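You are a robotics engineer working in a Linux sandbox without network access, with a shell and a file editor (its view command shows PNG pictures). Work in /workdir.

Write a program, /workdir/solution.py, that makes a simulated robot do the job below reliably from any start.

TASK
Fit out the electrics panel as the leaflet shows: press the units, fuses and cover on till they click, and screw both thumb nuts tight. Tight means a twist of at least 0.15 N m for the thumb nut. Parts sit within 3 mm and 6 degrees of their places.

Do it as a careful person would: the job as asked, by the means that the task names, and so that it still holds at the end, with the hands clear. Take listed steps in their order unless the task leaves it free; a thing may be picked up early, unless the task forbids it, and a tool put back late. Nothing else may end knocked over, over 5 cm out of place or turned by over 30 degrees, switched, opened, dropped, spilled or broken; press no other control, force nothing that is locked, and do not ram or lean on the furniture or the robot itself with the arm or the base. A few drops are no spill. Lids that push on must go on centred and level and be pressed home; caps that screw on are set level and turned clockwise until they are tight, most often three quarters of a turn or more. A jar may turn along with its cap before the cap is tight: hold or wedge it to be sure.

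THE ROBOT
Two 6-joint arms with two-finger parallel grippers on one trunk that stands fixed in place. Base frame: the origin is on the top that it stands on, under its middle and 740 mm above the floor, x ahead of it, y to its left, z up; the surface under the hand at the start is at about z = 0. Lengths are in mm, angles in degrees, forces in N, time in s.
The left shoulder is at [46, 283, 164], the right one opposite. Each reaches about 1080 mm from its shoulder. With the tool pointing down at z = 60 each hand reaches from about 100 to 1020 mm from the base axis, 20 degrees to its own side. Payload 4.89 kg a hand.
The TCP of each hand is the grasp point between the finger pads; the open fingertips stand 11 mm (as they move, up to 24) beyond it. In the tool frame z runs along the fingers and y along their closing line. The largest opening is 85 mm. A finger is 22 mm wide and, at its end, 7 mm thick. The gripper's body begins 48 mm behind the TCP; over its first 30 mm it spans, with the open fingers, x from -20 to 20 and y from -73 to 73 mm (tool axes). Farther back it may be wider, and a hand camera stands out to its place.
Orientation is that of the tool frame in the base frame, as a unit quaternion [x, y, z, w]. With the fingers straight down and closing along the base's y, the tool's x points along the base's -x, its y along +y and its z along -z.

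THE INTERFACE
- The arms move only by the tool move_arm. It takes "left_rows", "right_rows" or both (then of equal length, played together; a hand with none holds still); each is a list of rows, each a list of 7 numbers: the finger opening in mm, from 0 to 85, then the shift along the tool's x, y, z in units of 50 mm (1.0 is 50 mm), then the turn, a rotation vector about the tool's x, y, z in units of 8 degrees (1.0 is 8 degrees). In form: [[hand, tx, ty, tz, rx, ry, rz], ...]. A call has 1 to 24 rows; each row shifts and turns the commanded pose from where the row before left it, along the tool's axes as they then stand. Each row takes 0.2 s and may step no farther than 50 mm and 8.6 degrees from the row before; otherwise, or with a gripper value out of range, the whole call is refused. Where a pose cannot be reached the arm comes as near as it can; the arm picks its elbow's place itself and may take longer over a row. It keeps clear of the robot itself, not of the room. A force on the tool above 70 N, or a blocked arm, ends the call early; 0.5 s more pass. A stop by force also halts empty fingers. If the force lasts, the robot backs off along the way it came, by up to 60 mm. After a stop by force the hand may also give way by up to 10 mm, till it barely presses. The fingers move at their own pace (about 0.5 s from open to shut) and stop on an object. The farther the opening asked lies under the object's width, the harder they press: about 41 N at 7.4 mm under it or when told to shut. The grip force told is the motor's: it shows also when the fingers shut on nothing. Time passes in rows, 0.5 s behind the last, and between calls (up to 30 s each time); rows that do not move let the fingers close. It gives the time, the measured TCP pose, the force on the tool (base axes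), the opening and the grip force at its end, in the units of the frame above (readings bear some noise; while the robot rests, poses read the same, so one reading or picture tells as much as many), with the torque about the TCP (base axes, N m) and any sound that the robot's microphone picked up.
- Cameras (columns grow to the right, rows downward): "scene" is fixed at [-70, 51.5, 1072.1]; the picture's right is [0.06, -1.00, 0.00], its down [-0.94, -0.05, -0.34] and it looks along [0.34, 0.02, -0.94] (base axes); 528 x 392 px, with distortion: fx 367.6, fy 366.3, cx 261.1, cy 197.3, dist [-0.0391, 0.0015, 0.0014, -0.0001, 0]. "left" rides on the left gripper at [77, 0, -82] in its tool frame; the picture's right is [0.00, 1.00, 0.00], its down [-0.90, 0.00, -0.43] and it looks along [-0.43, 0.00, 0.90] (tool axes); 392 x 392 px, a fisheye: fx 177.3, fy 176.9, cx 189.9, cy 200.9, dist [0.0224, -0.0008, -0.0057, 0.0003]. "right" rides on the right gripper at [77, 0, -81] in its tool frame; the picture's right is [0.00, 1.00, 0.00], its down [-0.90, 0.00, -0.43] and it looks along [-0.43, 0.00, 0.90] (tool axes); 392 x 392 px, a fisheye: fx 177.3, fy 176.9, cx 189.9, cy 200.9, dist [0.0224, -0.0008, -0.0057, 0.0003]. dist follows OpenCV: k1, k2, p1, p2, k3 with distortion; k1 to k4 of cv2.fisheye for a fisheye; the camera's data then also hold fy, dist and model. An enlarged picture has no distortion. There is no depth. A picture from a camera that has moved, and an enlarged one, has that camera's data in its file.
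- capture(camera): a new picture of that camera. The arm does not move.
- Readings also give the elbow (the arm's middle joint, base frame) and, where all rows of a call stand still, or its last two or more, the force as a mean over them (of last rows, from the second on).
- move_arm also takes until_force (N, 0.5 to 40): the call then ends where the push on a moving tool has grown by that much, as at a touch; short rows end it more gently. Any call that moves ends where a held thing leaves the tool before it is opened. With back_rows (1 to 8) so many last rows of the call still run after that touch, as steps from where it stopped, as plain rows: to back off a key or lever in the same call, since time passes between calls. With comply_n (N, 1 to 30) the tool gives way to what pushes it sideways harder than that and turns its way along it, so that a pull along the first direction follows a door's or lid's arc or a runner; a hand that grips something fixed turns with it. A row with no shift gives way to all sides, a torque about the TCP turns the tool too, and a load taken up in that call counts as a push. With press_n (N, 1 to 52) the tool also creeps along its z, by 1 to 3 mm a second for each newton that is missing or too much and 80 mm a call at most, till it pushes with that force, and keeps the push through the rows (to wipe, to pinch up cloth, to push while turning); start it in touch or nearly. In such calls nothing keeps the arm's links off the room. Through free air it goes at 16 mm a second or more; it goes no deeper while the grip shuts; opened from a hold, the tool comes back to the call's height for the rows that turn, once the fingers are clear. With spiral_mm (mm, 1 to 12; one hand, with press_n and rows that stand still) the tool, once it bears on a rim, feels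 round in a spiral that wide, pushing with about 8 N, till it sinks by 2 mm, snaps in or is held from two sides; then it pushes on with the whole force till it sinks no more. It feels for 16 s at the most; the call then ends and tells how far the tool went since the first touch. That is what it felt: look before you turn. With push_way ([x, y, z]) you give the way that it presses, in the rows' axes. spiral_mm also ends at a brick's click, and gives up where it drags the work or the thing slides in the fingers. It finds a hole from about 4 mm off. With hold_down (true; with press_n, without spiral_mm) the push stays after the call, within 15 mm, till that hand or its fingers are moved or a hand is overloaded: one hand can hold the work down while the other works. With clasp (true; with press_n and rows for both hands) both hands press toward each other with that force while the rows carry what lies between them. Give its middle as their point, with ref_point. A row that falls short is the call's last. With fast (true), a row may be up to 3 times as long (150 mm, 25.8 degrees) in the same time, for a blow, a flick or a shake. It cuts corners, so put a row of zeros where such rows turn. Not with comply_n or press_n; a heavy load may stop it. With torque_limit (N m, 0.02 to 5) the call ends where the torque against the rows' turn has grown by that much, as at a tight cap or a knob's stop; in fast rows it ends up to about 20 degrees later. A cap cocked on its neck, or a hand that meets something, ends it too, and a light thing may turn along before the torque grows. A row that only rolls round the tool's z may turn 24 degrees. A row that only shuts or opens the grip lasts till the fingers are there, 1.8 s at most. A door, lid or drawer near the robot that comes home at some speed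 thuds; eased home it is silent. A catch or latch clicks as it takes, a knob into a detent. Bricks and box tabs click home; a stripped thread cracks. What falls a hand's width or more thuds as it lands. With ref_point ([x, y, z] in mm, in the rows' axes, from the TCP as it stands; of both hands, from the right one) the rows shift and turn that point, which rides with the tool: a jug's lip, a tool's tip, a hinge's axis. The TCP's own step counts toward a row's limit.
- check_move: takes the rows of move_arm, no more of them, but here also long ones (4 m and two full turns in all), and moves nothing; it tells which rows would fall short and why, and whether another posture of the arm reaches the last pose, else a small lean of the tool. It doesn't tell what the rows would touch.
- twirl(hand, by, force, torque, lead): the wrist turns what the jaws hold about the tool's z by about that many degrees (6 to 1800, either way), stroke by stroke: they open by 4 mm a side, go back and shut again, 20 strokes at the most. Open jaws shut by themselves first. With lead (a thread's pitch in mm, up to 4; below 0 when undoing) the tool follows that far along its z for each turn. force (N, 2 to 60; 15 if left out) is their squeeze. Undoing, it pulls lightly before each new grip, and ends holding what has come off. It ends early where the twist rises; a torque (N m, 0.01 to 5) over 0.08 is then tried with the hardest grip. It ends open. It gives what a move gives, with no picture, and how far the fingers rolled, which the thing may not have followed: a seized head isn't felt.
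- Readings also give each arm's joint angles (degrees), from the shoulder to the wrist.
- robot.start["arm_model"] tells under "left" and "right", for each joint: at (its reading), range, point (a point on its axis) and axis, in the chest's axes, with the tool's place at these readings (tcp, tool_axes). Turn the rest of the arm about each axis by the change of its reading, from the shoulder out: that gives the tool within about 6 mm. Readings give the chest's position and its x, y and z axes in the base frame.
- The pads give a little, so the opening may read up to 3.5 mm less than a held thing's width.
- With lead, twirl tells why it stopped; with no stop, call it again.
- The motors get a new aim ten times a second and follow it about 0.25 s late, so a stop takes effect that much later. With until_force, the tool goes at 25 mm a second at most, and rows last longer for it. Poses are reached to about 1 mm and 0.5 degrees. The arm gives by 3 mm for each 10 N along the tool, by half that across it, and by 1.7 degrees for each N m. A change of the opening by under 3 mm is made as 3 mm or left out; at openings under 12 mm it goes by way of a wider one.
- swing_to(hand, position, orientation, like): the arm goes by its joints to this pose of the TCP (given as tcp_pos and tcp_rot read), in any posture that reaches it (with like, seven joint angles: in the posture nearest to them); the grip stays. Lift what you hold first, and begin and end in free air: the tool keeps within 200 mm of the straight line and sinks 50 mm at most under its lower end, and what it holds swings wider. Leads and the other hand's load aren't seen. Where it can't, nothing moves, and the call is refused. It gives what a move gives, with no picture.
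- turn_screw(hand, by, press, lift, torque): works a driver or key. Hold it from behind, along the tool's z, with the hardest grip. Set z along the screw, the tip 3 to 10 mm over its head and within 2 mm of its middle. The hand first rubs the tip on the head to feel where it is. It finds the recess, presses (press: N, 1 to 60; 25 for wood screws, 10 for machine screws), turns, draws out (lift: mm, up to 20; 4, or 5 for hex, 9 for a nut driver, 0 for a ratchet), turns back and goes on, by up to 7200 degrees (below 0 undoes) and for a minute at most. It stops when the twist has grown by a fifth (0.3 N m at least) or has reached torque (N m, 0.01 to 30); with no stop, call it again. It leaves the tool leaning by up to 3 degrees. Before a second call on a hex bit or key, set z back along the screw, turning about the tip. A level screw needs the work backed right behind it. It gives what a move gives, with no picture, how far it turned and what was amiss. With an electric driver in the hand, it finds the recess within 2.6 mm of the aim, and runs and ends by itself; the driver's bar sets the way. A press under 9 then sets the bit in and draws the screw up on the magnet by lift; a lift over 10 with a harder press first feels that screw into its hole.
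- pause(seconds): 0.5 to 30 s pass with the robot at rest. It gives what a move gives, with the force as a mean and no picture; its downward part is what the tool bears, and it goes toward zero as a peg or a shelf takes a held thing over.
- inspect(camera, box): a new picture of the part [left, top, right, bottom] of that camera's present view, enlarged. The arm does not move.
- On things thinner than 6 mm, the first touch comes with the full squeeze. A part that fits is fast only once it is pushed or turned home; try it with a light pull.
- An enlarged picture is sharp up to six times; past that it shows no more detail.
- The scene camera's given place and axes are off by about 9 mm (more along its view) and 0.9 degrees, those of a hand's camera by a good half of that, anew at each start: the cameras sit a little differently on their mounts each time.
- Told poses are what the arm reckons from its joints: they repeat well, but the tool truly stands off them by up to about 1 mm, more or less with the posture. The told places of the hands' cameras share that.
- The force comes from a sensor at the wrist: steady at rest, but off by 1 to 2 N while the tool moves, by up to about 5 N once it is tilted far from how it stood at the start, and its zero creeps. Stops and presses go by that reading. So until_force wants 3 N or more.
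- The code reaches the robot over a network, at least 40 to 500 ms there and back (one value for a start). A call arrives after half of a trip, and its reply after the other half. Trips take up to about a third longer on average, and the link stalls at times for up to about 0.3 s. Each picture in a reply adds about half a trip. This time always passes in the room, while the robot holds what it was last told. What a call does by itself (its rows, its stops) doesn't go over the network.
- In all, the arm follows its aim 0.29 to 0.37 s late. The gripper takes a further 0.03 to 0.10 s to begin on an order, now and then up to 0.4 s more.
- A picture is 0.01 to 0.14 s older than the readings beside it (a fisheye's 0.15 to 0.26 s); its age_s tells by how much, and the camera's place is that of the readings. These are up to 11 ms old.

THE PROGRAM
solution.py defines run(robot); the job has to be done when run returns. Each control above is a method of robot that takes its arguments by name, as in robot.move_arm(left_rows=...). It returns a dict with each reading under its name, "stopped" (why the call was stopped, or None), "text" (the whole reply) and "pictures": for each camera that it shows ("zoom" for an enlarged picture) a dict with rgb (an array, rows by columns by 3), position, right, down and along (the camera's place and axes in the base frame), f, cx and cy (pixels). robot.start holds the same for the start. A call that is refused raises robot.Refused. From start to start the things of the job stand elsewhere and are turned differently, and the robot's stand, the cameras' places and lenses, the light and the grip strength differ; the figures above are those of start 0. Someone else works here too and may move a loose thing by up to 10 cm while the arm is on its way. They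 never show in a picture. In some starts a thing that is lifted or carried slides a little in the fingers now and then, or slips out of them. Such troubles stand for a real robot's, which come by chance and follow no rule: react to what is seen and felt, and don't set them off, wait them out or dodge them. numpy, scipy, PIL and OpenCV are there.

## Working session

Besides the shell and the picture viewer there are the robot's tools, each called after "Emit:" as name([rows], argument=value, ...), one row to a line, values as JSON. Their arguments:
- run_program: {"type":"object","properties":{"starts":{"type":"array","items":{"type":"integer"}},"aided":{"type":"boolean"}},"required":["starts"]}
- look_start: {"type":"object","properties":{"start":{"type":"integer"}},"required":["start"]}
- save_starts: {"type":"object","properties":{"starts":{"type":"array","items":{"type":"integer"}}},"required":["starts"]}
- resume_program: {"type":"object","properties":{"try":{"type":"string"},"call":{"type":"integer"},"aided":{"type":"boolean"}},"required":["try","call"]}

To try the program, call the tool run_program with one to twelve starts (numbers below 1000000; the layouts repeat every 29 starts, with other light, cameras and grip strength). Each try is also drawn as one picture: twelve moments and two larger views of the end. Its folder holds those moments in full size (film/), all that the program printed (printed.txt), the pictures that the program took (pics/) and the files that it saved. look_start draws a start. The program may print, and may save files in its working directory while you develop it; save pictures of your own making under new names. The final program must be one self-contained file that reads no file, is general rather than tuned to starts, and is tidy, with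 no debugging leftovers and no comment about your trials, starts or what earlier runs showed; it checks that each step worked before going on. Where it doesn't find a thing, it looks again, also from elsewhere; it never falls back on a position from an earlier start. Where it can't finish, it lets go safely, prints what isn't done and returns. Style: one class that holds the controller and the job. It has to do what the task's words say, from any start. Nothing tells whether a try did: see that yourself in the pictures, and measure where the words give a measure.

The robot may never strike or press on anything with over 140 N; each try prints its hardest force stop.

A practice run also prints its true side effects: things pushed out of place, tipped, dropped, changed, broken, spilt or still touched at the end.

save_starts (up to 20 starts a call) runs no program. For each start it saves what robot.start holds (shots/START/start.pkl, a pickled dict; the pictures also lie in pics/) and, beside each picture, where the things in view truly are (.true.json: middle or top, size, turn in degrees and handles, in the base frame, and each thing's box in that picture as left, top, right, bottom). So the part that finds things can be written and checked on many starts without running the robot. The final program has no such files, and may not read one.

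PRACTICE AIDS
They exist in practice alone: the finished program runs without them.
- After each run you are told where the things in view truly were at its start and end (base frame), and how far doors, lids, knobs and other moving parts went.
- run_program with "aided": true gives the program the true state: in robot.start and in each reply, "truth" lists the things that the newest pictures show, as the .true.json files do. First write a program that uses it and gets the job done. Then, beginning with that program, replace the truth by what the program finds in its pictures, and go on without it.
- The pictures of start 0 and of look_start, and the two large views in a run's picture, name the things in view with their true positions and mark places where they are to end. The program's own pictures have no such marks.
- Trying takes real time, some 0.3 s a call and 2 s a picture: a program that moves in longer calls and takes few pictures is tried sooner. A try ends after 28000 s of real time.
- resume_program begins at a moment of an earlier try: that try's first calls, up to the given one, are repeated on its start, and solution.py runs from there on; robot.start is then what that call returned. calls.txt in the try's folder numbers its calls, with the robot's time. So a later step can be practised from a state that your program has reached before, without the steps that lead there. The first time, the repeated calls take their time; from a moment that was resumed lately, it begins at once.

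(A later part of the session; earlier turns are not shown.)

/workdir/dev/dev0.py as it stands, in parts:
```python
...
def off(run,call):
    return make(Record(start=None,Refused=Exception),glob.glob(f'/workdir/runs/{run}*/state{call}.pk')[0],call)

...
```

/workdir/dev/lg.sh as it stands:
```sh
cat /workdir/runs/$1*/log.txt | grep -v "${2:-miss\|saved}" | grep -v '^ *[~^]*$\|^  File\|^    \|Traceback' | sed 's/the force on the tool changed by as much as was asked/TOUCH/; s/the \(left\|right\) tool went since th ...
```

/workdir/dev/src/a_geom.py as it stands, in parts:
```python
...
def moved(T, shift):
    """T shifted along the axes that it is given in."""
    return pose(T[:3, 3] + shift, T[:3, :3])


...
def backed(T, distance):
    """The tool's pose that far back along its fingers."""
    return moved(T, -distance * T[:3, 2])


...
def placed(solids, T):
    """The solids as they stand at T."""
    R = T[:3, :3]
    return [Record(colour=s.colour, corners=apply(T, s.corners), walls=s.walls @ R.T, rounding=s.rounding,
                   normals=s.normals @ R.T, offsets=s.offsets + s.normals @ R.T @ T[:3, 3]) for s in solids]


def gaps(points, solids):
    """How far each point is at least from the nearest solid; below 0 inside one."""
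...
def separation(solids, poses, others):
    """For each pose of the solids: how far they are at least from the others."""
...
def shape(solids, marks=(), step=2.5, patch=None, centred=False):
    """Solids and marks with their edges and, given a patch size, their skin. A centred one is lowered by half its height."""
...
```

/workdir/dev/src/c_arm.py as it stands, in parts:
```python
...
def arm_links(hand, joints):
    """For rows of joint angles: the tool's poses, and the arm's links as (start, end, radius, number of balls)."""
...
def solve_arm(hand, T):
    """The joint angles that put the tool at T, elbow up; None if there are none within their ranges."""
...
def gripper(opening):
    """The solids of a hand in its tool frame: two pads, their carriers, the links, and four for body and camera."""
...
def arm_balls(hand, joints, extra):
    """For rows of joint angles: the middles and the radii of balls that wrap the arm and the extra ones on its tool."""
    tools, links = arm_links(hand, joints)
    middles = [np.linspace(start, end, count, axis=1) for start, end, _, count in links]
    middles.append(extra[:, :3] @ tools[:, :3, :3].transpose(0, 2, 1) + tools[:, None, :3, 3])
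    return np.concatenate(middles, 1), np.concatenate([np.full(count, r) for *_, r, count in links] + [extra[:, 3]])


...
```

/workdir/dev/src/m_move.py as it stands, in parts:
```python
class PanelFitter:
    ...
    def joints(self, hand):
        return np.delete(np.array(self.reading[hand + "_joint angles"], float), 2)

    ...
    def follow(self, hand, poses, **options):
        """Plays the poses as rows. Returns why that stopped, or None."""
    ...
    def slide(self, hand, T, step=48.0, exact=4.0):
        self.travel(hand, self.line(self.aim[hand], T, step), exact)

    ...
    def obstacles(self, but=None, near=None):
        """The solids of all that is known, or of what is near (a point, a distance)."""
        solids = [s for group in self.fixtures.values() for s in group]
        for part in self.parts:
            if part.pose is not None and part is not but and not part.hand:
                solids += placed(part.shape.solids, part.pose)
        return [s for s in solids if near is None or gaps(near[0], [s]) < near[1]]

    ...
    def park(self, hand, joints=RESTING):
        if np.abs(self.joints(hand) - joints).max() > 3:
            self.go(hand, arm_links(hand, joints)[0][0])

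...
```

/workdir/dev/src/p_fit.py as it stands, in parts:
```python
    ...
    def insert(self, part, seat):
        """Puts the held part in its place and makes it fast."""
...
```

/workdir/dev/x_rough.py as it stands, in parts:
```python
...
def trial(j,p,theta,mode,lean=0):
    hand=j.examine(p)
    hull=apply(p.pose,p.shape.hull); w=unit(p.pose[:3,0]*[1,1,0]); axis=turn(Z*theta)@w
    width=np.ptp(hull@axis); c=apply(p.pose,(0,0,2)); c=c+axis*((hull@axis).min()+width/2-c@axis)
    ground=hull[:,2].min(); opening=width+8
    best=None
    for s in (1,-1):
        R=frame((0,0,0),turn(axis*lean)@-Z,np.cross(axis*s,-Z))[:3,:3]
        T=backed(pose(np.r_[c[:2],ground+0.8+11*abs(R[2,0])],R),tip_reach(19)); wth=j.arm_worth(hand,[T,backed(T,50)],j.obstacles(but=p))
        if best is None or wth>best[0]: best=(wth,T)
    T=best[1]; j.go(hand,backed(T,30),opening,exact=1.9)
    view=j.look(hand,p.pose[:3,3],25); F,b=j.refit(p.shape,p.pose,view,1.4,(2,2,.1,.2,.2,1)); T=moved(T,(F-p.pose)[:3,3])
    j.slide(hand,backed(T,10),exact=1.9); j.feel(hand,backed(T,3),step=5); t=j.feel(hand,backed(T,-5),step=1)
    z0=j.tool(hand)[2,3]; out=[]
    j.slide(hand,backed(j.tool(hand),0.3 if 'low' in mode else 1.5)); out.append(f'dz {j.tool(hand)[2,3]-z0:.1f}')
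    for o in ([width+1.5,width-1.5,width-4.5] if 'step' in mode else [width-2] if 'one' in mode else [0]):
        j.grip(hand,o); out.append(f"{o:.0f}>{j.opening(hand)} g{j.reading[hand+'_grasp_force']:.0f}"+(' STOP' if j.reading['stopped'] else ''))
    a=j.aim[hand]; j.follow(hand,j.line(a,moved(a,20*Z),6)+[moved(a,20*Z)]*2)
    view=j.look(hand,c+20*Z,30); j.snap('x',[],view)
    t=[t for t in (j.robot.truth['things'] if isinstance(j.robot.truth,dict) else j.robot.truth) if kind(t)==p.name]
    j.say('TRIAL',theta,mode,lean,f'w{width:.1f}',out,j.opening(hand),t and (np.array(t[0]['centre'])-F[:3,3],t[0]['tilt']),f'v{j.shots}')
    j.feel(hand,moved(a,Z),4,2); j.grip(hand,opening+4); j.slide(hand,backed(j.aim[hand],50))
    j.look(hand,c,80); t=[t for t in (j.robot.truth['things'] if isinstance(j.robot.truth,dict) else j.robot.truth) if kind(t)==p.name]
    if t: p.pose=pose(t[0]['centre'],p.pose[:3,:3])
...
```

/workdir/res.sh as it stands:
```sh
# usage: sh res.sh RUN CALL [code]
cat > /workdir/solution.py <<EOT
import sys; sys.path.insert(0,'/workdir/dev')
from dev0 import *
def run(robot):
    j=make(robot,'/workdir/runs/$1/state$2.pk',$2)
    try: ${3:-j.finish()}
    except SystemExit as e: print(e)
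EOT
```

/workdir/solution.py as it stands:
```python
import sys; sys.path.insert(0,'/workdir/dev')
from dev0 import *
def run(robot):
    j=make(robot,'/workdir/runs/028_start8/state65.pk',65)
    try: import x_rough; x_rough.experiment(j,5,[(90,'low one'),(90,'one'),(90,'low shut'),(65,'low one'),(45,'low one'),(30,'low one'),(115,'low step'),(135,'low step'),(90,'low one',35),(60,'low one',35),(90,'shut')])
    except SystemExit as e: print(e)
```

```bash
cd /workdir/dev; grep "TRIAL\|STOP" ../runs/029_start8/log.txt | cut -c1-200 | sed 's/array//; s/  */ /g'
```

```text
[90 150s] TRIAL 90 low one 0 w19.4 ['dz 0.0', '17>16.6 g0'] 16.6 (([-32.5, 53.8, 0.7]), 87) v3
[107 188s] TRIAL err (90, 'one') the right hand falls short
[120 219s] TRIAL err (90, 'low shut') the right hand falls short
[128 232s] TRIAL err (65, 'low one') there is no clear way for the right hand
[139 258s] TRIAL err (45, 'low one') the right hand falls short
[151 281s] TRIAL err (30, 'low one') the right hand falls short
[164 314s] TRIAL err (115, 'low step') the right hand falls short
[176 339s] TRIAL err (135, 'low step') the right hand falls short
[189 369s] TRIAL err (90, 'low one', 35) the right hand falls short
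[202 404s] TRIAL err (60, 'low one', 35) the right hand falls short
[214 434s] TRIAL err (90, 'shut') the right hand falls short
```

```bash
cd /workdir; grep -v TRIAL runs/029_start8/log.txt | head -3 | cut -c1-150; sed -i 's/run(robot):/run(robot):/; s/experiment(j,5,/experiment(j,7,/' solution.py; sed -i "s/; T=moved(T,(F-p.pose)\[:3,3\])/; T=moved(T,(F-p.pose)[:3,3]); j.say('b',b)/" dev/x_rough.py
```

```text
[78 122s] exam thumb nut right q1.00 [166. 250.   7.] err [ 1.1 -0.2 -0.4] tilt 0.1/0 v1
[78 122s] exam blue fuse right q1.07 [139. 247.   2.] err [ 1.2 -0.2 -0.7] tilt 87.1/87 v2
[101 168s] exam blue fuse right q1.10 [109. 301.   2.] err [ 1.7  1.3 -1.1] tilt 86.7/87 v4
```

Emit:
resume_program(try="028_start8", call=65, aided=true)

```text
start 8: the program ran to its end; ended at 561 s after 246 calls; force stops 0; side effects: none; picture: runs/030_start8/film.png
truly, at the start (base frame, mm): bike battery middle [467.0, 304.0, 58.0], turned 23.0 degrees; battery clamp bar middle [348.0, 217.0, 26.0], turned -90.0 degrees; thumb nut middle [295.0, 342.0, 7.0], turned 169.0 degrees; thumb nut middle [165.0, 250.0, 7.0], turned 95.0 degrees; red blade fuse middle [178.0, -57.0, 3.0], turned -67.0 degrees; blue blade fuse middle [138.0, 247.0, 3.0], turned -76.0 degrees; yellow blade fuse middle [255.0, 319.0, 15.0], turned 98.0 degrees; green blade fuse middle [270.0, 197.0, 15.0], turned 140.0 degrees; fuse cover middle [233.0, -310.0, 25.0], turned -90.0 degrees; ignition unit middle [465.0, -304.0, 38.0], turned -46.0 degrees; finned regulator middle [433.0, -415.0, 25.0], turned 139.0 degrees; starter relay middle [343.0, -270.0, 32.0], turned -90.0 degrees; flasher can middle [389.0, -316.0, 27.0], turned 49.0 degrees; electrics leaflet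 middle [620.0, -29.0, 133.0], turned -91.0 degrees; electrics panel middle [363.0, -45.0, 76.0], turned -90.0 degrees; electrics board middle [343.0, -45.0, 11.0], turned -90.0 degrees
truly, at the end (base frame, mm): bike battery middle [467.0, 304.0, 58.0], turned 23.0 degrees; battery clamp bar middle [348.0, 217.0, 26.0], turned -90.0 degrees; thumb nut middle [295.0, 342.0, 7.0], turned 169.0 degrees; thumb nut middle [165.0, 250.0, 7.0], turned 95.0 degrees; red blade fuse middle [178.0, -57.0, 3.0], turned -67.0 degrees; blue blade fuse middle [138.0, 247.0, 3.0], turned -76.0 degrees; yellow blade fuse middle [255.0, 319.0, 15.0], turned 98.0 degrees; green blade fuse middle [263.0, 279.0, 15.0], turned 126.0 degrees; fuse cover middle [233.0, -310.0, 25.0], turned -90.0 degrees; ignition unit middle [465.0, -304.0, 38.0], turned -46.0 degrees; finned regulator middle [433.0, -415.0, 25.0], turned 139.0 degrees; starter relay middle [343.0, -270.0, 32.0], turned -90.0 degrees; flasher can middle [389.0, -316.0, 27.0], turned 49.0 degrees; orange washing basket middle [342.0, 489.0, 43.0], turned -89.0 degrees; blue work shirt middle [364.0, 497.0, 48.0], its own corners (two of the hem, then the upper outer ends) [[355.0, 591.0, 8.0], [384.0, 487.0, 6.0], [233.0, 575.0, 16.0], [424.0, 567.0, 5.0]], the middle of its top edge [333.0, 385.0, 8.0], 12% lying open; electrics panel middle [363.0, -45.0, 76.0], turned -90.0 degrees
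```

```bash
cd /workdir/dev; grep "TRIAL\|STOP" ../runs/030_start8/log.txt | cut -c1-200 | sed 's/array//; s/  */ /g'
```

```text
[82 126s] TRIAL 90 low one 0 w19.4 ['dz 0.0', '17>17.0 g0'] 17.0 (([ 3.7, 62.2, -0.2]), 87) v2
[106 180s] TRIAL 90 one 0 w19.4 ['dz 2.2', '17>17.8 g0'] 17.0 (([-1.2, 0.2, 1.4]), 87) v4
[128 220s] TRIAL 90 low shut 0 w19.4 ['dz 0.0', '0>19.2 g28'] 19.2 (([-0.7, 0.2, 20.6]), 85) v6
[152 271s] TRIAL 65 low one 0 w24.7 ['dz 0.0', '23>24.1 g2'] 24.1 (([-1.7, -1.4, 21. ]), 90) v8
[173 308s] TRIAL 45 low one 0 w25.5 ['dz 0.0', '24>24.8 g2'] 24.8 (([-1.8, 0.7, 21.4]), 88) v10
[194 348s] TRIAL 30 low one 0 w24.2 ['dz 0.0', '22>22.9 g2'] 22.9 (([-0.9, 0.7, 21.4]), 89) v12
[218 391s] TRIAL 115 low step 0 w24.7 ['dz 0.0', '26>26.3 g0', '23>24.4 g2', '20>24.1 g16'] 24.1 (([-0.9, -0.3, 19.9]), 87) v14
[241 427s] TRIAL 135 low step 0 w25.5 ['dz 0.0', '27>27.4 g0', '24>24.8 g1', '21>24.8 g17'] 24.8 (([ 0.2, -0.7, 20.3]), 87) v16
[263 468s] TRIAL 90 low one 35 w19.4 ['dz 0.1', '17>19.2 g17'] 19.2 (([-1.2, 0.2, 21.3]), 84) v18
[286 519s] TRIAL 60 low one 35 w25.2 ['dz 0.0', '23>23.3 g0'] 23.7 (([-1.9, 4.1, 1. ]), 87) v20
[307 554s] TRIAL 90 shut 0 w19.4 ['dz 2.1', '0>0.0 g21'] 0.0 (([-9.6, 9.2, 0.6]), 87) v22
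```

```bash
cd /workdir/dev; sh lg.sh 028_start12 "miss\|saved\|STOP.*sank" 175 | sed -n '/----- red/,$p' | sed 's/ M \[[^]]*\]//' | sed -n '11,62p'
```

```text
[319 579s] held red fuse left b0.68 [0.1 0. 0.2] [-0. 0.3 -0.1] err [0.1 0.3 -0.4] tilt 0.2/1 v39
[320 579s] panel b0.77 [0.1 -0.5 0.6] [0.1 -0.1 0. ] v40
[323 584s] felt off [0.4 0.1 6.7 0.2 0.2 -0. ] F [0.1 1.2 -0.1] op 6.4 ['TOUCH']
[324 590s] pressed off [0.5 0.2 -2.3 -0.3 0.3 -0.2] F [-0.8 1. 10. ] op 6.4 ['went: [0.1, 0.3, -7.3]', 'heard: snap', 'SANK']
[326 592s] ----- blue fuse
[339 616s] exam yellow fuse right q1.05 [174. 419. 3.] err [-0. 0.2 0.3] tilt 87.4/87 v41
[339 616s] exam blue fuse right q1.08 [177. 381. 3.] err [-0.7 0. 0.2] tilt 87.4/87 v42
[343 628s] plan right False -3.39 22.0 13.0 [-4.3 -24.3 2. ] [-2.8 2.9 -9.1] 5
[345 630s] pre blue fuse right b0.65 [0.4 -1.4 -0. ] [-0. -0. 0.3] err [0.5 0.8 0. ] tilt 87.3/87 v43
[348 635s] close_on off [-1. 0. -1.2 -0. -0.1 0.1] F [-1. 1. -0.1] op 31.7 ['TOUCH']
[367 682s] exam blue fuse left q1.09 [412. 224. 16.] err [-1.3 0.9 0.8] tilt 87.3/87 v44
[371 691s] plan left False -4.2 19 19 [0. 22.3 -8.3] [0.2 0.4 -10. ] 238
[373 693s] pre blue fuse left b0.81 [0.6 -0.8 0. ] [0. -0. -0.1] err [-0.9 0. 0.7] tilt 87.3/87 v45
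[376 698s] close_on off [-1.4 0.2 -2.1 0.3 0.2 -0.4] F [-0.2 0.7 2.8] op 33.3 []
[381 704s] held blue fuse left b0.75 [0.1 0.1 0.3] [0.1 -0.4 -0.1] err [0. 0.2 0.7] tilt 86.9/87 v46
[385 717s] held blue fuse left b0.80 [-0. 0. 0.] [0.1 0.2 -0. ] err [-1.2 0.8 0.8] tilt 52.9/53 v47
[388 722s] taker blue fuse right b0.68 [-0.5 -0.4 -0.6] [-0. -0. 0.] err [0.9 -0.3 0.1] tilt 53.1/53 v48
[391 728s] close_on off [-1.5 0.1 -1.8 0.2 -0.1 -0.2] F [-2.4 2.5 -4. ] op 18.2 []
[396 733s] held blue fuse right b0.70 [-0. 0.4 0.2] [0.1 0.8 -0. ] err [1.1 -0.3 -0.1] tilt 53.5/55 v49
[401 744s] held blue fuse right b0.68 [0.1 -0.3 0. ] [-0.1 -0.3 -0. ] err [0.3 -0.2 -0.3] tilt 0.5/2 v50
[402 744s] panel b0.69 [0.5 -0.3 0.2] [-0. -0. 0.] v51
[409 754s] felt off [-0. -0. 5.8 -0. 0. -0. ] F [-0.7 -0.5 1.1] op 6.4 ['TOUCH']
[410 758s] pressed off [0.3 0.1 -0.8 0.2 -0.1 -0. ] F [-1.4 -1.1 10.4] op 6.4 ['went: [0.3, 0.4, -6.0]', 'heard: snap', 'SANK']
[412 760s] ----- yellow fuse
[423 781s] exam yellow fuse right q1.08 [174. 419. 4.] err [0.2 0.1 0.7] tilt 87.5/87 v52
[423 781s] push right [186.2 432.8 26.6] [-2. 6.6 -7.2] [0.8 -28.5 0. ]
[433 820s] pushed off [-0. 5.6 -2.6 -0.1 -0.2 -0. ] F [-1. 1.7 -3.4] op 0.0 []
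[451 864s] exam yellow fuse right q1.09 [172. 406. 4.] err [0.4 0.7 1.2] tilt 87.3/87 v53
[451 864s] push right [189.8 417.2 27.3] [-3. 5.3 -7.9] [-7.5 -25.9 0. ]
[460 900s] pushed off [-0.3 3.5 0.9 0.4 0.9 -0.8] F [-0.6 1.5 -2.2] op 0.0 []
[475 928s] exam yellow fuse right q1.11 [171. 391. 4.] err [-0.7 -0.5 0.6] tilt 87.3/87 v54
[475 928s] push right [166.4 357.5 27.4] [-1.4 7.4 -6.6] [21.4 23.1 0. ]
[483 952s] STOP None pop ['advance', 'pick', 'push', 'feel']
[484 953s] pushed off [-2.6 -0.7 1. 0.6 0.5 -0.7] F [-1.3 2. -3.8] op 0.0 ['the right forearm leant on something, up to 11 N']
[501 992s] exam yellow fuse right q1.09 [171. 397. 4.] err [0. 0.6 1.2] tilt 87.2/87 v55
[505 1004s] TROUBLE RuntimeError('there is no clear way for the left hand') | go 
[508 1017s] plan left False -4.97 20.0 11.0 [1.5 21.1 20. ] [-4.8 5.6 -6.7] 4
[510 1018s] pre yellow fuse left b0.89 [-0.1 -0.3 -0. ] [0. 0. -0.] err [-0.2 0.4 1.1] tilt 87.3/87 v56
[513 1024s] close_on off [0.4 0.1 -2. -0.2 -0.1 -0.1] F [1.1 0.7 2.9] op 25.9 ['TOUCH']
[518 1030s] TROUBLE RuntimeError('the fingers did not shut on it') | advance pick take close_on 
[518 1030s] TROUBLE RuntimeError('there is no clear way for the left hand') | advance examine tour make_room park go 
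[527 1060s] exam yellow fuse right q-1.20 [165. 400. 10.] err [18.4 -22.5 6.9] tilt 74.5/87 v57
[527 1060s] exam yellow fuse right q0.39 [151. 415. 9.] err [4.5 -6.7 6. ] tilt 95.9/87 v58
[527 1060s] TROUBLE RuntimeError('it was not made out from close by') | advance examine 
[533 1072s] spot yellow fuse 0.8 [147.3 422.1 4.9] err 2
[542 1096s] exam yellow fuse right q1.10 [147. 423. 4.] err [-0.1 0.9 1.4] tilt 86.9/87 v59
[542 1096s] TROUBLE RuntimeError('no way was found to grasp it') | advance pick plan_push 
[549 1118s] exam yellow fuse right q1.08 [147. 423. 4.] err [0.1 0.7 0.9] tilt 87.0/87 v60
[549 1118s] TROUBLE RuntimeError('no way was found to grasp it') | advance pick plan_push 
[559 1147s] exam yellow fuse right q1.10 [147. 423. 4.] err [-0. 0.7 1.4] tilt 86.9/87 v61
[559 1147s] TROUBLE RuntimeError('no way was found to grasp it') | advance pick plan_push 
[566 1168s] exam yellow fuse right q1.08 [147. 423. 4.] err [0.1 0.8 1. ] tilt 87.3/87 v62
```

```bash
cd /workdir/dev; ls ../runs/028_start12/state4[89]*; sed -n '480,486p' ../runs/028_start12/calls.txt | cut -c1-200; ls ../runs/028_start12/film; cat > t1.py <<'EOF'
from dev0 import *
j=off('028_start12',486); T=backed(j.aim['right'],-100); 
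for lab,A in (('end',moved(T,-12*Z)),('start',moved(T,(-18,-20,-12)))):
    q=solve_arm('right',A); m,r=arm_balls('right',q,NO_BALLS); print(lab,A[:3,3],q)
    for name,S in (('blue',placed(j.parts[5].shape.solids,j.parts[5].pose)),('all',j.obstacles())):
        g=gaps(m[0],S)-r; i=np.argsort(g[FIXED_BALLS:])[:3]+FIXED_BALLS; print(name,[(k,m[0][k].round(),round(g[k])) for k in i])
EOF
python t1.py
```

```text
../runs/028_start12/state486.pk
../runs/028_start12/state493.pk
480 945.5 s move_arm
481 948.2 s move_arm
482 949.2 s move_arm
483 952.3 s move_arm
484 953.4 s move_arm
485 954.5 s move_arm
486 956.3 s move_arm
00_0s.png
01_42s.png
02_85s.png
03_149s.png
04_211s.png
05_310s.png
06_388s.png
07_533s.png
08_738s.png
09_912s.png
10_1072s.png
11_1245s.png
end [185.2 378.7  27.6] [ 63.4  49.8  94.8 187.2  62.5 125.4]
blue [(np.int64(28), array([307.,  73., 118.]), 13), (np.int64(29), array([320.,  66., 118.]), 14), (np.int64(30), array([282.,  85., 118.]), 14)]
all [(np.int64(28), array([307.,  73., 118.]), 12), (np.int64(29), array([320.,  66., 118.]), 13), (np.int64(30), array([282.,  85., 118.]), 13)]
start [167.2 358.7  27.6] [ 64.1  48.   99.3 190.1  62.9 125.9]
blue [(np.int64(28), array([291.,  54., 118.]), 12), (np.int64(29), array([304.,  48., 118.]), 13), (np.int64(30), array([266.,  66., 118.]), 13)]
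all [(np.int64(28), array([291.,  54., 118.]), 12), (np.int64(30), array([266.,  66., 118.]), 13), (np.int64(29), array([304.,  48., 118.]), 13)]
```

```bash
cd /workdir/dev; cat > x_arm.py <<'EOF'
from dev0 import *
def ik(r,z):
    u,v=r,z-ARM_BASE[2]; b=(u*u+v*v-UPPER_ARM**2-FOREARM**2)/(2*UPPER_ARM*FOREARM); q3=np.arccos(b)
    return np.degrees([np.arctan2(u,v)-np.arctan2(FOREARM*np.sin(q3),UPPER_ARM+FOREARM*b),q3])
def experiment(j):
    j.park('left')
    for r,pitch,q5 in ((540,-45,150),(540,-90,150),(600,-90,90)):
        def T(z):
            q2,q3=ik(r,z); return arm_links('right',[3,q2,q3,q2+q3-pitch,q5,0])[0][0]
        try: j.go('right',T(130))
        except RuntimeError as e: print(e); continue
        j.slide('right',T(76))
        for z in range(72,30,-3):
            j.follow('right',[T(z)]); t=j.reading['text']
            m,_=arm_balls('right',j.joints('right'),NO_BALLS)
            if 'leant' in t or j.reading['stopped']:
                print(r,pitch,q5,z,m[0][28].round(),j.reading['stopped'],[l for l in t.split('\n') if 'leant' in l]); break
        else: print('no touch')
        j.robot.capture(camera='scene')
        j.slide('right',T(150))
EOF
cd ..; sh res.sh 028_start8 65 "import x_arm; x_arm.experiment(j)"
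```

```text
(no output)
```

Emit:
resume_program(try="028_start8", call=65)

```text
start 8: the program crashed; ended at 111 s after 5 calls; force stops 1, the hardest at 81 N; side effects: panel leaflet is still touched; picture: runs/031_start8/film.png
truly, at the start (base frame, mm): bike battery middle [467.0, 304.0, 58.0], turned 23.0 degrees; battery clamp bar middle [348.0, 217.0, 26.0], turned -90.0 degrees; thumb nut middle [295.0, 342.0, 7.0], turned 169.0 degrees; thumb nut middle [165.0, 250.0, 7.0], turned 95.0 degrees; red blade fuse middle [178.0, -57.0, 3.0], turned -67.0 degrees; blue blade fuse middle [138.0, 247.0, 3.0], turned -76.0 degrees; yellow blade fuse middle [255.0, 319.0, 15.0], turned 98.0 degrees; green blade fuse middle [270.0, 197.0, 15.0], turned 140.0 degrees; fuse cover middle [233.0, -310.0, 25.0], turned -90.0 degrees; ignition unit middle [465.0, -304.0, 38.0], turned -46.0 degrees; finned regulator middle [433.0, -415.0, 25.0], turned 139.0 degrees; starter relay middle [343.0, -270.0, 32.0], turned -90.0 degrees; flasher can middle [389.0, -316.0, 27.0], turned 49.0 degrees; electrics leaflet middle [620.0, -29.0, 133.0], turned -91.0 degrees; electrics panel middle [363.0, -45.0, 76.0], turned -90.0 degrees; electrics board middle [343.0, -45.0, 11.0], turned -90.0 degrees
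truly, at the end (base frame, mm): bike battery middle [467.0, 304.0, 58.0], turned 23.0 degrees; battery clamp bar middle [348.0, 217.0, 26.0], turned -90.0 degrees; thumb nut middle [295.0, 342.0, 7.0], turned 169.0 degrees; thumb nut middle [165.0, 250.0, 7.0], turned 95.0 degrees; red blade fuse middle [178.0, -57.0, 3.0], turned -67.0 degrees; blue blade fuse middle [138.0, 247.0, 3.0], turned -76.0 degrees; yellow blade fuse middle [255.0, 319.0, 15.0], turned 98.0 degrees; green blade fuse middle [270.0, 197.0, 15.0], turned 140.0 degrees; fuse cover middle [233.0, -310.0, 25.0], turned -90.0 degrees; finned regulator middle [433.0, -415.0, 25.0], turned 139.0 degrees; starter relay middle [343.0, -270.0, 32.0], turned -90.0 degrees; flasher can middle [389.0, -316.0, 27.0], turned 49.0 degrees; blue work shirt middle [364.0, 497.0, 48.0], its own corners (two of the hem, then the upper outer ends) [[355.0, 591.0, 8.0], [384.0, 487.0, 6.0], [233.0, 575.0, 16.0], [424.0, 567.0, 5.0]], the middle of its top edge [333.0, 385.0, 8.0], 12% lying open; orange washing basket middle [342.0, 489.0, 43.0], turned -89.0 degrees
Traceback (most recent call last):
  File "solution.py", line 5, in run
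    try: import x_arm; x_arm.experiment(j)
                       ~~~~~~~~~~~~~~~~^^^
  File "/workdir/dev/x_arm.py", line 12, in experiment
    j.slide('right',T(76))
    ~~~~~~~^^^^^^^^^^^^^^^
RuntimeError: the right hand was stopped: stopped in row 2 (right hand): the force on the tool passed its limit at 81 N (the readings are from after the stop); the commanded pose is now the measured one
```

```bash
cd /workdir/dev; cat > x_arm.py <<'EOF'
from dev0 import *
def ik(r,z):
    u,v=r,z-ARM_BASE[2]; b=(u*u+v*v-UPPER_ARM**2-FOREARM**2)/(2*UPPER_ARM*FOREARM); q3=np.arccos(b)
    return np.degrees([np.arctan2(u,v)-np.arctan2(FOREARM*np.sin(q3),UPPER_ARM+FOREARM*b),q3])
CASES=((540,180,90,-83),(540,-90,150,-83))
def Q(case,z):
    r,pitch,q5,q1=case; q2,q3=ik(r,z); return np.array([q1,q2,q3,q2+q3-pitch,q5,0])
def experiment(j):
    j.park('left',STOWED)
    for c in CASES:
        T=lambda z:arm_links('right',Q(c,z))[0][0]
        try: j.go('right',T(130))
        except RuntimeError as e: print(e); continue
        j.slide('right',T(76),step=15)
        for z in range(72,36,-3):
            j.follow('right',[T(z)]); t=j.reading['text']
            m,_=arm_balls('right',j.joints('right'),NO_BALLS)
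            if 'leant' in t or j.reading['stopped']:
                print(c,z,m[0][28].round(),j.reading['stopped'],[l for l in t.split('\n') if 'leant' in l]); break
        else: print('no touch')
        j.slide('right',T(150),step=15)
if __name__=='__main__':
    j=off('028_start8',65)
    for c in CASES:
        for z in (130,70,50):
            q=Q(c,z); T=arm_links('right',q)[0]; m,r=arm_balls('right',q,NO_BALLS); g=gaps(m[0],j.obstacles())-r
            print(c,z,q,T[0,:3,3],separation(gripper(85),T,j.obstacles()),g[20:].round())
EOF
python x_arm.py
```

```text
(540, 180, 90, -83) 130 [-83.   47.6  97.2 -35.2  90.    0. ] [ 246.6 -840.4  372. ] [172.] [205. 234. 262. 283. 243. 203. 163. 123.  83.  84.  84.  84.  84.  84.  84.  64. 104. 144. 184.]
(540, 180, 90, -83) 70 [-83.   54.5  95.8 -29.7  90.    0. ] [ 246.6 -840.4  312. ] [112.] [237. 261. 278. 236. 193. 151. 108.  66.  23.  24.  24.  24.  24.  24.  24.   4.  44.  84. 124.]
(540, 180, 90, -83) 50 [-83.   56.9  95.1 -28.   90.    0. ] [ 246.6 -840.4  292. ] [92.] [247. 270. 263. 219. 176. 133.  90.  46.   3.   4.   4.   4.   4.   4.   4. -16.  24.  64. 104.]
(540, -90, 150, -83) 130 [-83.   47.6  97.2 234.8 150.    0. ] [   65.5 -1085.3   230. ] [129.] [205. 234. 262. 283. 243. 203. 163. 123.  83.  84.  84.  84.  64.  99. 134. 184. 184. 184. 184.]
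(540, -90, 150, -83) 70 [-83.   54.5  95.8 240.3 150.    0. ] [   65.5 -1085.3   170. ] [69.] [237. 261. 278. 236. 193. 151. 108.  66.  23.  24.  24.  24.   4.  39.  74. 124. 124. 124. 124.]
(540, -90, 150, -83) 50 [-83.   56.9  95.1 242.  150.    0. ] [   65.5 -1085.3   150. ] [49.] [247. 270. 263. 219. 176. 133.  90.  46.   3.   4.   4.   4. -16.  19.  54. 104. 104. 104. 104.]
```

```bash
cd /workdir/dev; sed -i 's/CASES=.*/CASES=((540,180,90,83),(540,-90,150,83))/' x_arm.py; python x_arm.py | cut -c1-230
```

```text
(540, 180, 90, 83) 130 [ 83.   47.6  97.2 -35.2  90.    0. ] [-19.4  33.1 372. ] [-31.] [144. 126. 108.  91.  76.  80.  58.  18.  41.  40.  45.  35.  48.  24.  -1. -41. -29. -33. -31.]
(540, 180, 90, 83) 70 [ 83.   54.5  95.8 -29.7  90.    0. ] [-19.4  33.1 312. ] [-33.3] [125. 108.  91.  73.  71.  46.   3.  17.  16.  12.  24.  24.  24.  16. -17. -56. -41. -27. -31.]
(540, 180, 90, 83) 50 [ 83.   56.9  95.1 -28.   90.    0. ] [-19.4  33.1 292. ] [-35.4] [119. 102.  85.  69.  69.  28.  -1.  18.   3.   2.   4.   4.   4.   4. -17. -63. -52. -41. -29.]
(540, -90, 150, 83) 130 [ 83.   47.6  97.2 234.8 150.    0. ] [215.6 226.9 230. ] [90.6] [144. 126. 108.  91.  76.  80.  58.  18.  41.  40.  45.  35.  30.  39.  49.  52.  79.  82.  97.]
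(540, -90, 150, 83) 70 [ 83.   54.5  95.8 240.3 150.    0. ] [215.6 226.9 170. ] [55.] [125. 108.  91.  73.  71.  46.   3.  17.  16.  12.  24.  24.   4.  30.  30.  39.  49.  64.  87.]
(540, -90, 150, 83) 50 [ 83.   56.9  95.1 242.  150.    0. ] [215.6 226.9 150. ] [39.4] [119. 102.  85.  69.  69.  28.  -1.  18.   3.   2.   4.   4. -16.  19.  30.  37.  44.  63.  84.]
```

```bash
cd /workdir/dev; sed -i 's/CASES=.*/CASES=((560,-90,150,79),(560,-20,160,79))/' x_arm.py; python x_arm.py | cut -c1-230
```

```text
(560, -90, 150, 79) 130 [ 79.   49.2  93.4 232.6 150.    0. ] [264.1 234.1 230. ] [101.2] [160. 144. 129. 113. 107.  95.  56.  40.  55.  52.  61.  64.  59.  59.  70.  79.  88. 101. 114.]
(560, -90, 150, 79) 70 [ 79.   55.9  92.  237.9 150.    0. ] [264.1 234.1 170. ] [49.] [144. 129. 113.  99.  84.  43.  36.  41.   3.   4.  12.  24.   4.  39.  59.  58.  70.  93.  93.]
(560, -90, 150, 79) 50 [ 79.   58.2  91.3 239.5 150.    0. ] [264.1 234.1 150. ] [29.] [139. 123. 108.  98.  67.  32.  36.  25.  -9. -16.   3.   4. -16.  19.  54.  48.  70.  84.  73.]
(560, -20, 160, 79) 130 [ 79.   49.2  93.4 162.6 160.    0. ] [281.9 231.9  86.4] [6.5] [160. 144. 129. 113. 107.  95.  56.  40.  55.  52.  61.  64.  40.  73.  89.  66.  66.  76.  66.]
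(560, -20, 160, 79) 70 [ 79.   55.9  92.  167.9 160.    0. ] [281.9 231.9  26.4] [-33.5] [144. 129. 113.  99.  84.  43.  36.  41.   3.   4.  12.  24.  17.  29.  41.  56.  41.  27.  13.]
(560, -20, 160, 79) 50 [ 79.   58.2  91.3 169.5 160.    0. ] [281.9 231.9   6.4] [-41.1] [139. 123. 108.  98.  67.  32.  36.  25.  -9. -16.   3.   4.  -3.   9.  21.  40.  24.   7.  -7.]
```

```bash
cd /workdir/dev; sed -i 's/CASES=.*/CASES=((560,-90,150,82),(560,-55,150,82))/; s/range(72,36,-3)/range(72,40,-2)/' x_arm.py; python x_arm.py | cut -c1-230 | grep " 50 "
```

```text
(560, -90, 150, 82) 50 [ 82.   58.2  91.3 239.5 150.    0. ] [229.6 243.9 150. ] [35.] [121. 104.  87.  79.  67.  25.  10.  26.   3.  -8.   4.   4. -16.  19.  49.  44.  61.  85.  77.]
(560, -55, 150, 82) 50 [ 82.   58.2  91.3 204.5 150.    0. ] [234.6 279.   62.5] [-4.7] [121. 104.  87.  79.  67.  25.  10.  26.   3.  -8.   4.   4. -12.  16.  45.  92.  78.  57.  45.]
```

Emit:
resume_program(try="028_start8", call=65)

```text
start 8: the program crashed; ended at 119 s after 7 calls; force stops 0; side effects: none; picture: runs/032_start8/film.png
truly, at the start (base frame, mm): bike battery middle [467.0, 304.0, 58.0], turned 23.0 degrees; battery clamp bar middle [348.0, 217.0, 26.0], turned -90.0 degrees; thumb nut middle [295.0, 342.0, 7.0], turned 169.0 degrees; thumb nut middle [165.0, 250.0, 7.0], turned 95.0 degrees; red blade fuse middle [178.0, -57.0, 3.0], turned -67.0 degrees; blue blade fuse middle [138.0, 247.0, 3.0], turned -76.0 degrees; yellow blade fuse middle [255.0, 319.0, 15.0], turned 98.0 degrees; green blade fuse middle [270.0, 197.0, 15.0], turned 140.0 degrees; fuse cover middle [233.0, -310.0, 25.0], turned -90.0 degrees; ignition unit middle [465.0, -304.0, 38.0], turned -46.0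 degrees; finned regulator middle [433.0, -415.0, 25.0], turned 139.0 degrees; starter relay middle [343.0, -270.0, 32.0], turned -90.0 degrees; flasher can middle [389.0, -316.0, 27.0], turned 49.0 degrees; electrics leaflet middle [620.0, -29.0, 133.0], turned -91.0 degrees; electrics panel middle [363.0, -45.0, 76.0], turned -90.0 degrees; electrics board middle [343.0, -45.0, 11.0], turned -90.0 degrees
truly, at the end (base frame, mm): bike battery middle [467.0, 304.0, 58.0], turned 23.0 degrees; battery clamp bar middle [348.0, 217.0, 26.0], turned -90.0 degrees; thumb nut middle [295.0, 342.0, 7.0], turned 169.0 degrees; thumb nut middle [165.0, 250.0, 7.0], turned 95.0 degrees; red blade fuse middle [178.0, -57.0, 3.0], turned -67.0 degrees; blue blade fuse middle [138.0, 247.0, 3.0], turned -76.0 degrees; yellow blade fuse middle [255.0, 319.0, 15.0], turned 98.0 degrees; green blade fuse middle [270.0, 197.0, 15.0], turned 140.0 degrees; fuse cover middle [233.0, -310.0, 25.0], turned -90.0 degrees; ignition unit middle [465.0, -304.0, 38.0], turned -46.0 degrees; finned regulator middle [433.0, -415.0, 25.0], turned 139.0 degrees; starter relay middle [343.0, -270.0, 32.0], turned -90.0 degrees; flasher can middle [389.0, -316.0, 27.0], turned 49.0 degrees; orange washing basket middle [342.0, 489.0, 43.0], turned -89.0 degrees; blue work shirt middle [364.0, 497.0, 48.0], its own corners (two of the hem, then the upper outer ends) [[355.0, 591.0, 8.0], [384.0, 487.0, 6.0], [233.0, 575.0, 16.0], [424.0, 567.0, 5.0]], the middle of its top edge [333.0, 385.0, 8.0], 12% lying open; electrics panel middle [363.0, -45.0, 76.0], turned -90.0 degrees
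Traceback (most recent call last):
  File "solution.py", line 5, in run
    try: import x_arm; x_arm.experiment(j)
                       ~~~~~~~~~~~~~~~~^^^
  File "/workdir/dev/x_arm.py", line 14, in experiment
    j.slide('right',T(76),step=15)
    ~~~~~~~^^^^^^^^^^^^^^^^^^^^^^^
RuntimeError: the right hand falls short
```

```bash
cd /workdir; cat > solution.py <<'EOF'
import sys; sys.path.insert(0,'/workdir/dev')
from dev0 import *
def run(robot):
    r=robot.start; print(r['text'][:900])
    q=np.delete(np.array(r['right_joint angles']),2); m,rad=arm_balls('right',q,NO_BALLS); print(m[0][[19,28,31,32,34,35,38]].round())
    p=robot.capture(camera='scene'); robot.inspect(camera='scene',box=[130,130,330,300])
EOF
```

```text
(no output)
```

Emit:
resume_program(try="028_start12", call=483)

```text
start 12: the program ran to its end; ended at 953 s after 2 calls; force stops 0; side effects: el fuse red is still touched; picture: runs/033_start12/film.png
truly, at the start (base frame, mm): bike battery middle [512.0, 281.0, 56.0], turned -142.0 degrees; battery clamp bar middle [348.0, 267.0, 26.0], turned -90.0 degrees; thumb nut middle [282.0, 196.0, 19.0], turned 88.0 degrees; thumb nut middle [138.0, 264.0, 7.0], turned 79.0 degrees; red blade fuse middle [106.0, 156.0, 3.0], turned -156.0 degrees; blue blade fuse middle [178.0, 381.0, 3.0], turned 54.0 degrees; yellow blade fuse middle [174.0, 419.0, 3.0], turned 130.0 degrees; green blade fuse middle [190.0, 46.0, 15.0], turned 175.0 degrees; fuse cover middle [233.0, -260.0, 25.0], turned -90.0 degrees; ignition unit middle [494.0, -189.0, 24.0], turned -88.0 degrees; finned regulator middle [507.0, -306.0, 22.0], turned 100.0 degrees; starter relay middle [392.0, -267.0, 26.0], turned 4.0 degrees; flasher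 can middle [389.0, -340.0, 27.0], turned 68.0 degrees; electrics leaflet middle [618.0, 5.0, 133.0], turned -90.0 degrees; electrics panel middle [363.0, 5.0, 76.0], turned -90.0 degrees; blue work shirt middle [424.0, 517.0, 48.0], its own corners (two of the hem, then the upper outer ends) [[419.0, 611.0, 8.0], [443.0, 506.0, 6.0], [296.0, 600.0, 16.0], [486.0, 584.0, 5.0]], the middle of its top edge [388.0, 407.0, 8.0], 12% lying open
truly, at the end (base frame, mm): bike battery middle [513.0, 281.0, 56.0], turned -142.0 degrees; battery clamp bar middle [348.0, 267.0, 26.0], turned -90.0 degrees; thumb nut middle [282.0, 196.0, 19.0], turned 88.0 degrees; thumb nut middle [138.0, 264.0, 7.0], turned 79.0 degrees; blue blade fuse middle [308.0, 94.0, 49.0], turned 82.0 degrees; yellow blade fuse middle [171.0, 396.0, 3.0], turned 127.0 degrees; green blade fuse middle [190.0, 46.0, 15.0], turned 178.0 degrees; fuse cover middle [233.0, -260.0, 25.0], turned -90.0 degrees; ignition unit middle [421.0, -80.0, 61.0], turned -90.0 degrees; finned regulator middle [367.0, -80.0, 57.0], turned -90.0 degrees; starter relay middle [311.0, -35.0, 54.0], turned -90.0 degrees; flasher can middle [311.0, -100.0, 57.0], turned -90.0 degrees; orange washing basket middle [402.0, 511.0, 43.0], turned -92.0 degrees; blue work shirt middle [425.0, 518.0, 48.0], its own corners (two of the hem, then the upper outer ends) [[420.0, 613.0, 8.0], [444.0, 507.0, 6.0], [297.0, 602.0, 16.0], [488.0, 585.0, 5.0]], the middle of its top edge [388.0, 408.0, 8.0], 12% lying open; electrics board middle [343.0, 5.0, 11.0], turned -90.0 degrees; electrics panel middle [363.0, 5.0, 76.0], turned -90.0 degrees
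clock: 952.3
left_tcp_pos: [-168.1, 308.4, 653.7]
left_tcp_rot: [0.517, 0.856, -0.002, -0.002]
left_contact_force: [-0.3, 0.4, -0.5]
left_ft_torque: [-0.07, -0.06, -0.03]
left_opening: 32.6
left_grasp_force: 0.0
left_joint angles: [121.9, -15.1, 0.0, 50.1, 35.2, 89.8, 59.7]
left_elbow: [111.9, 518.0, 573.9]
right_tcp_pos: [187.9, 381.6, 27.8]
right_tcp_rot: [0.392, 0.82, 0.334, -0.248]
right_contact_force: [-1.9, 1.8, -4.1]
right_ft_torque: [0.2, -0.11, -0.18]
right_opening: 0.0
right_grasp_force: 30.7
right_joint angles: [63.3, 50.1, 0.0, 94.2, 186.7, 62.4, 125.2]
right_elbow: [199.9, -126.0, 437.0]
right joints allow a turn about the tool's z of: [50.0, -300.0]
the right forearm leant on something, up to 18 N
chest position: [0.1, -0.0, 164.0]
chest axes: [[1.0, 0.0, 0.0], [0.0, 1.0, 0.0], [0.0, 0.0, 1.0]]
heard: pop
[[ 72. -61. 437.]
 [309.  76. 118.]
 [247. 107. 118.]
 [183. 123. 105.]
 [206. 169. 152.]
 [226. 187. 199.]
 [208. 276. 120.]]
```

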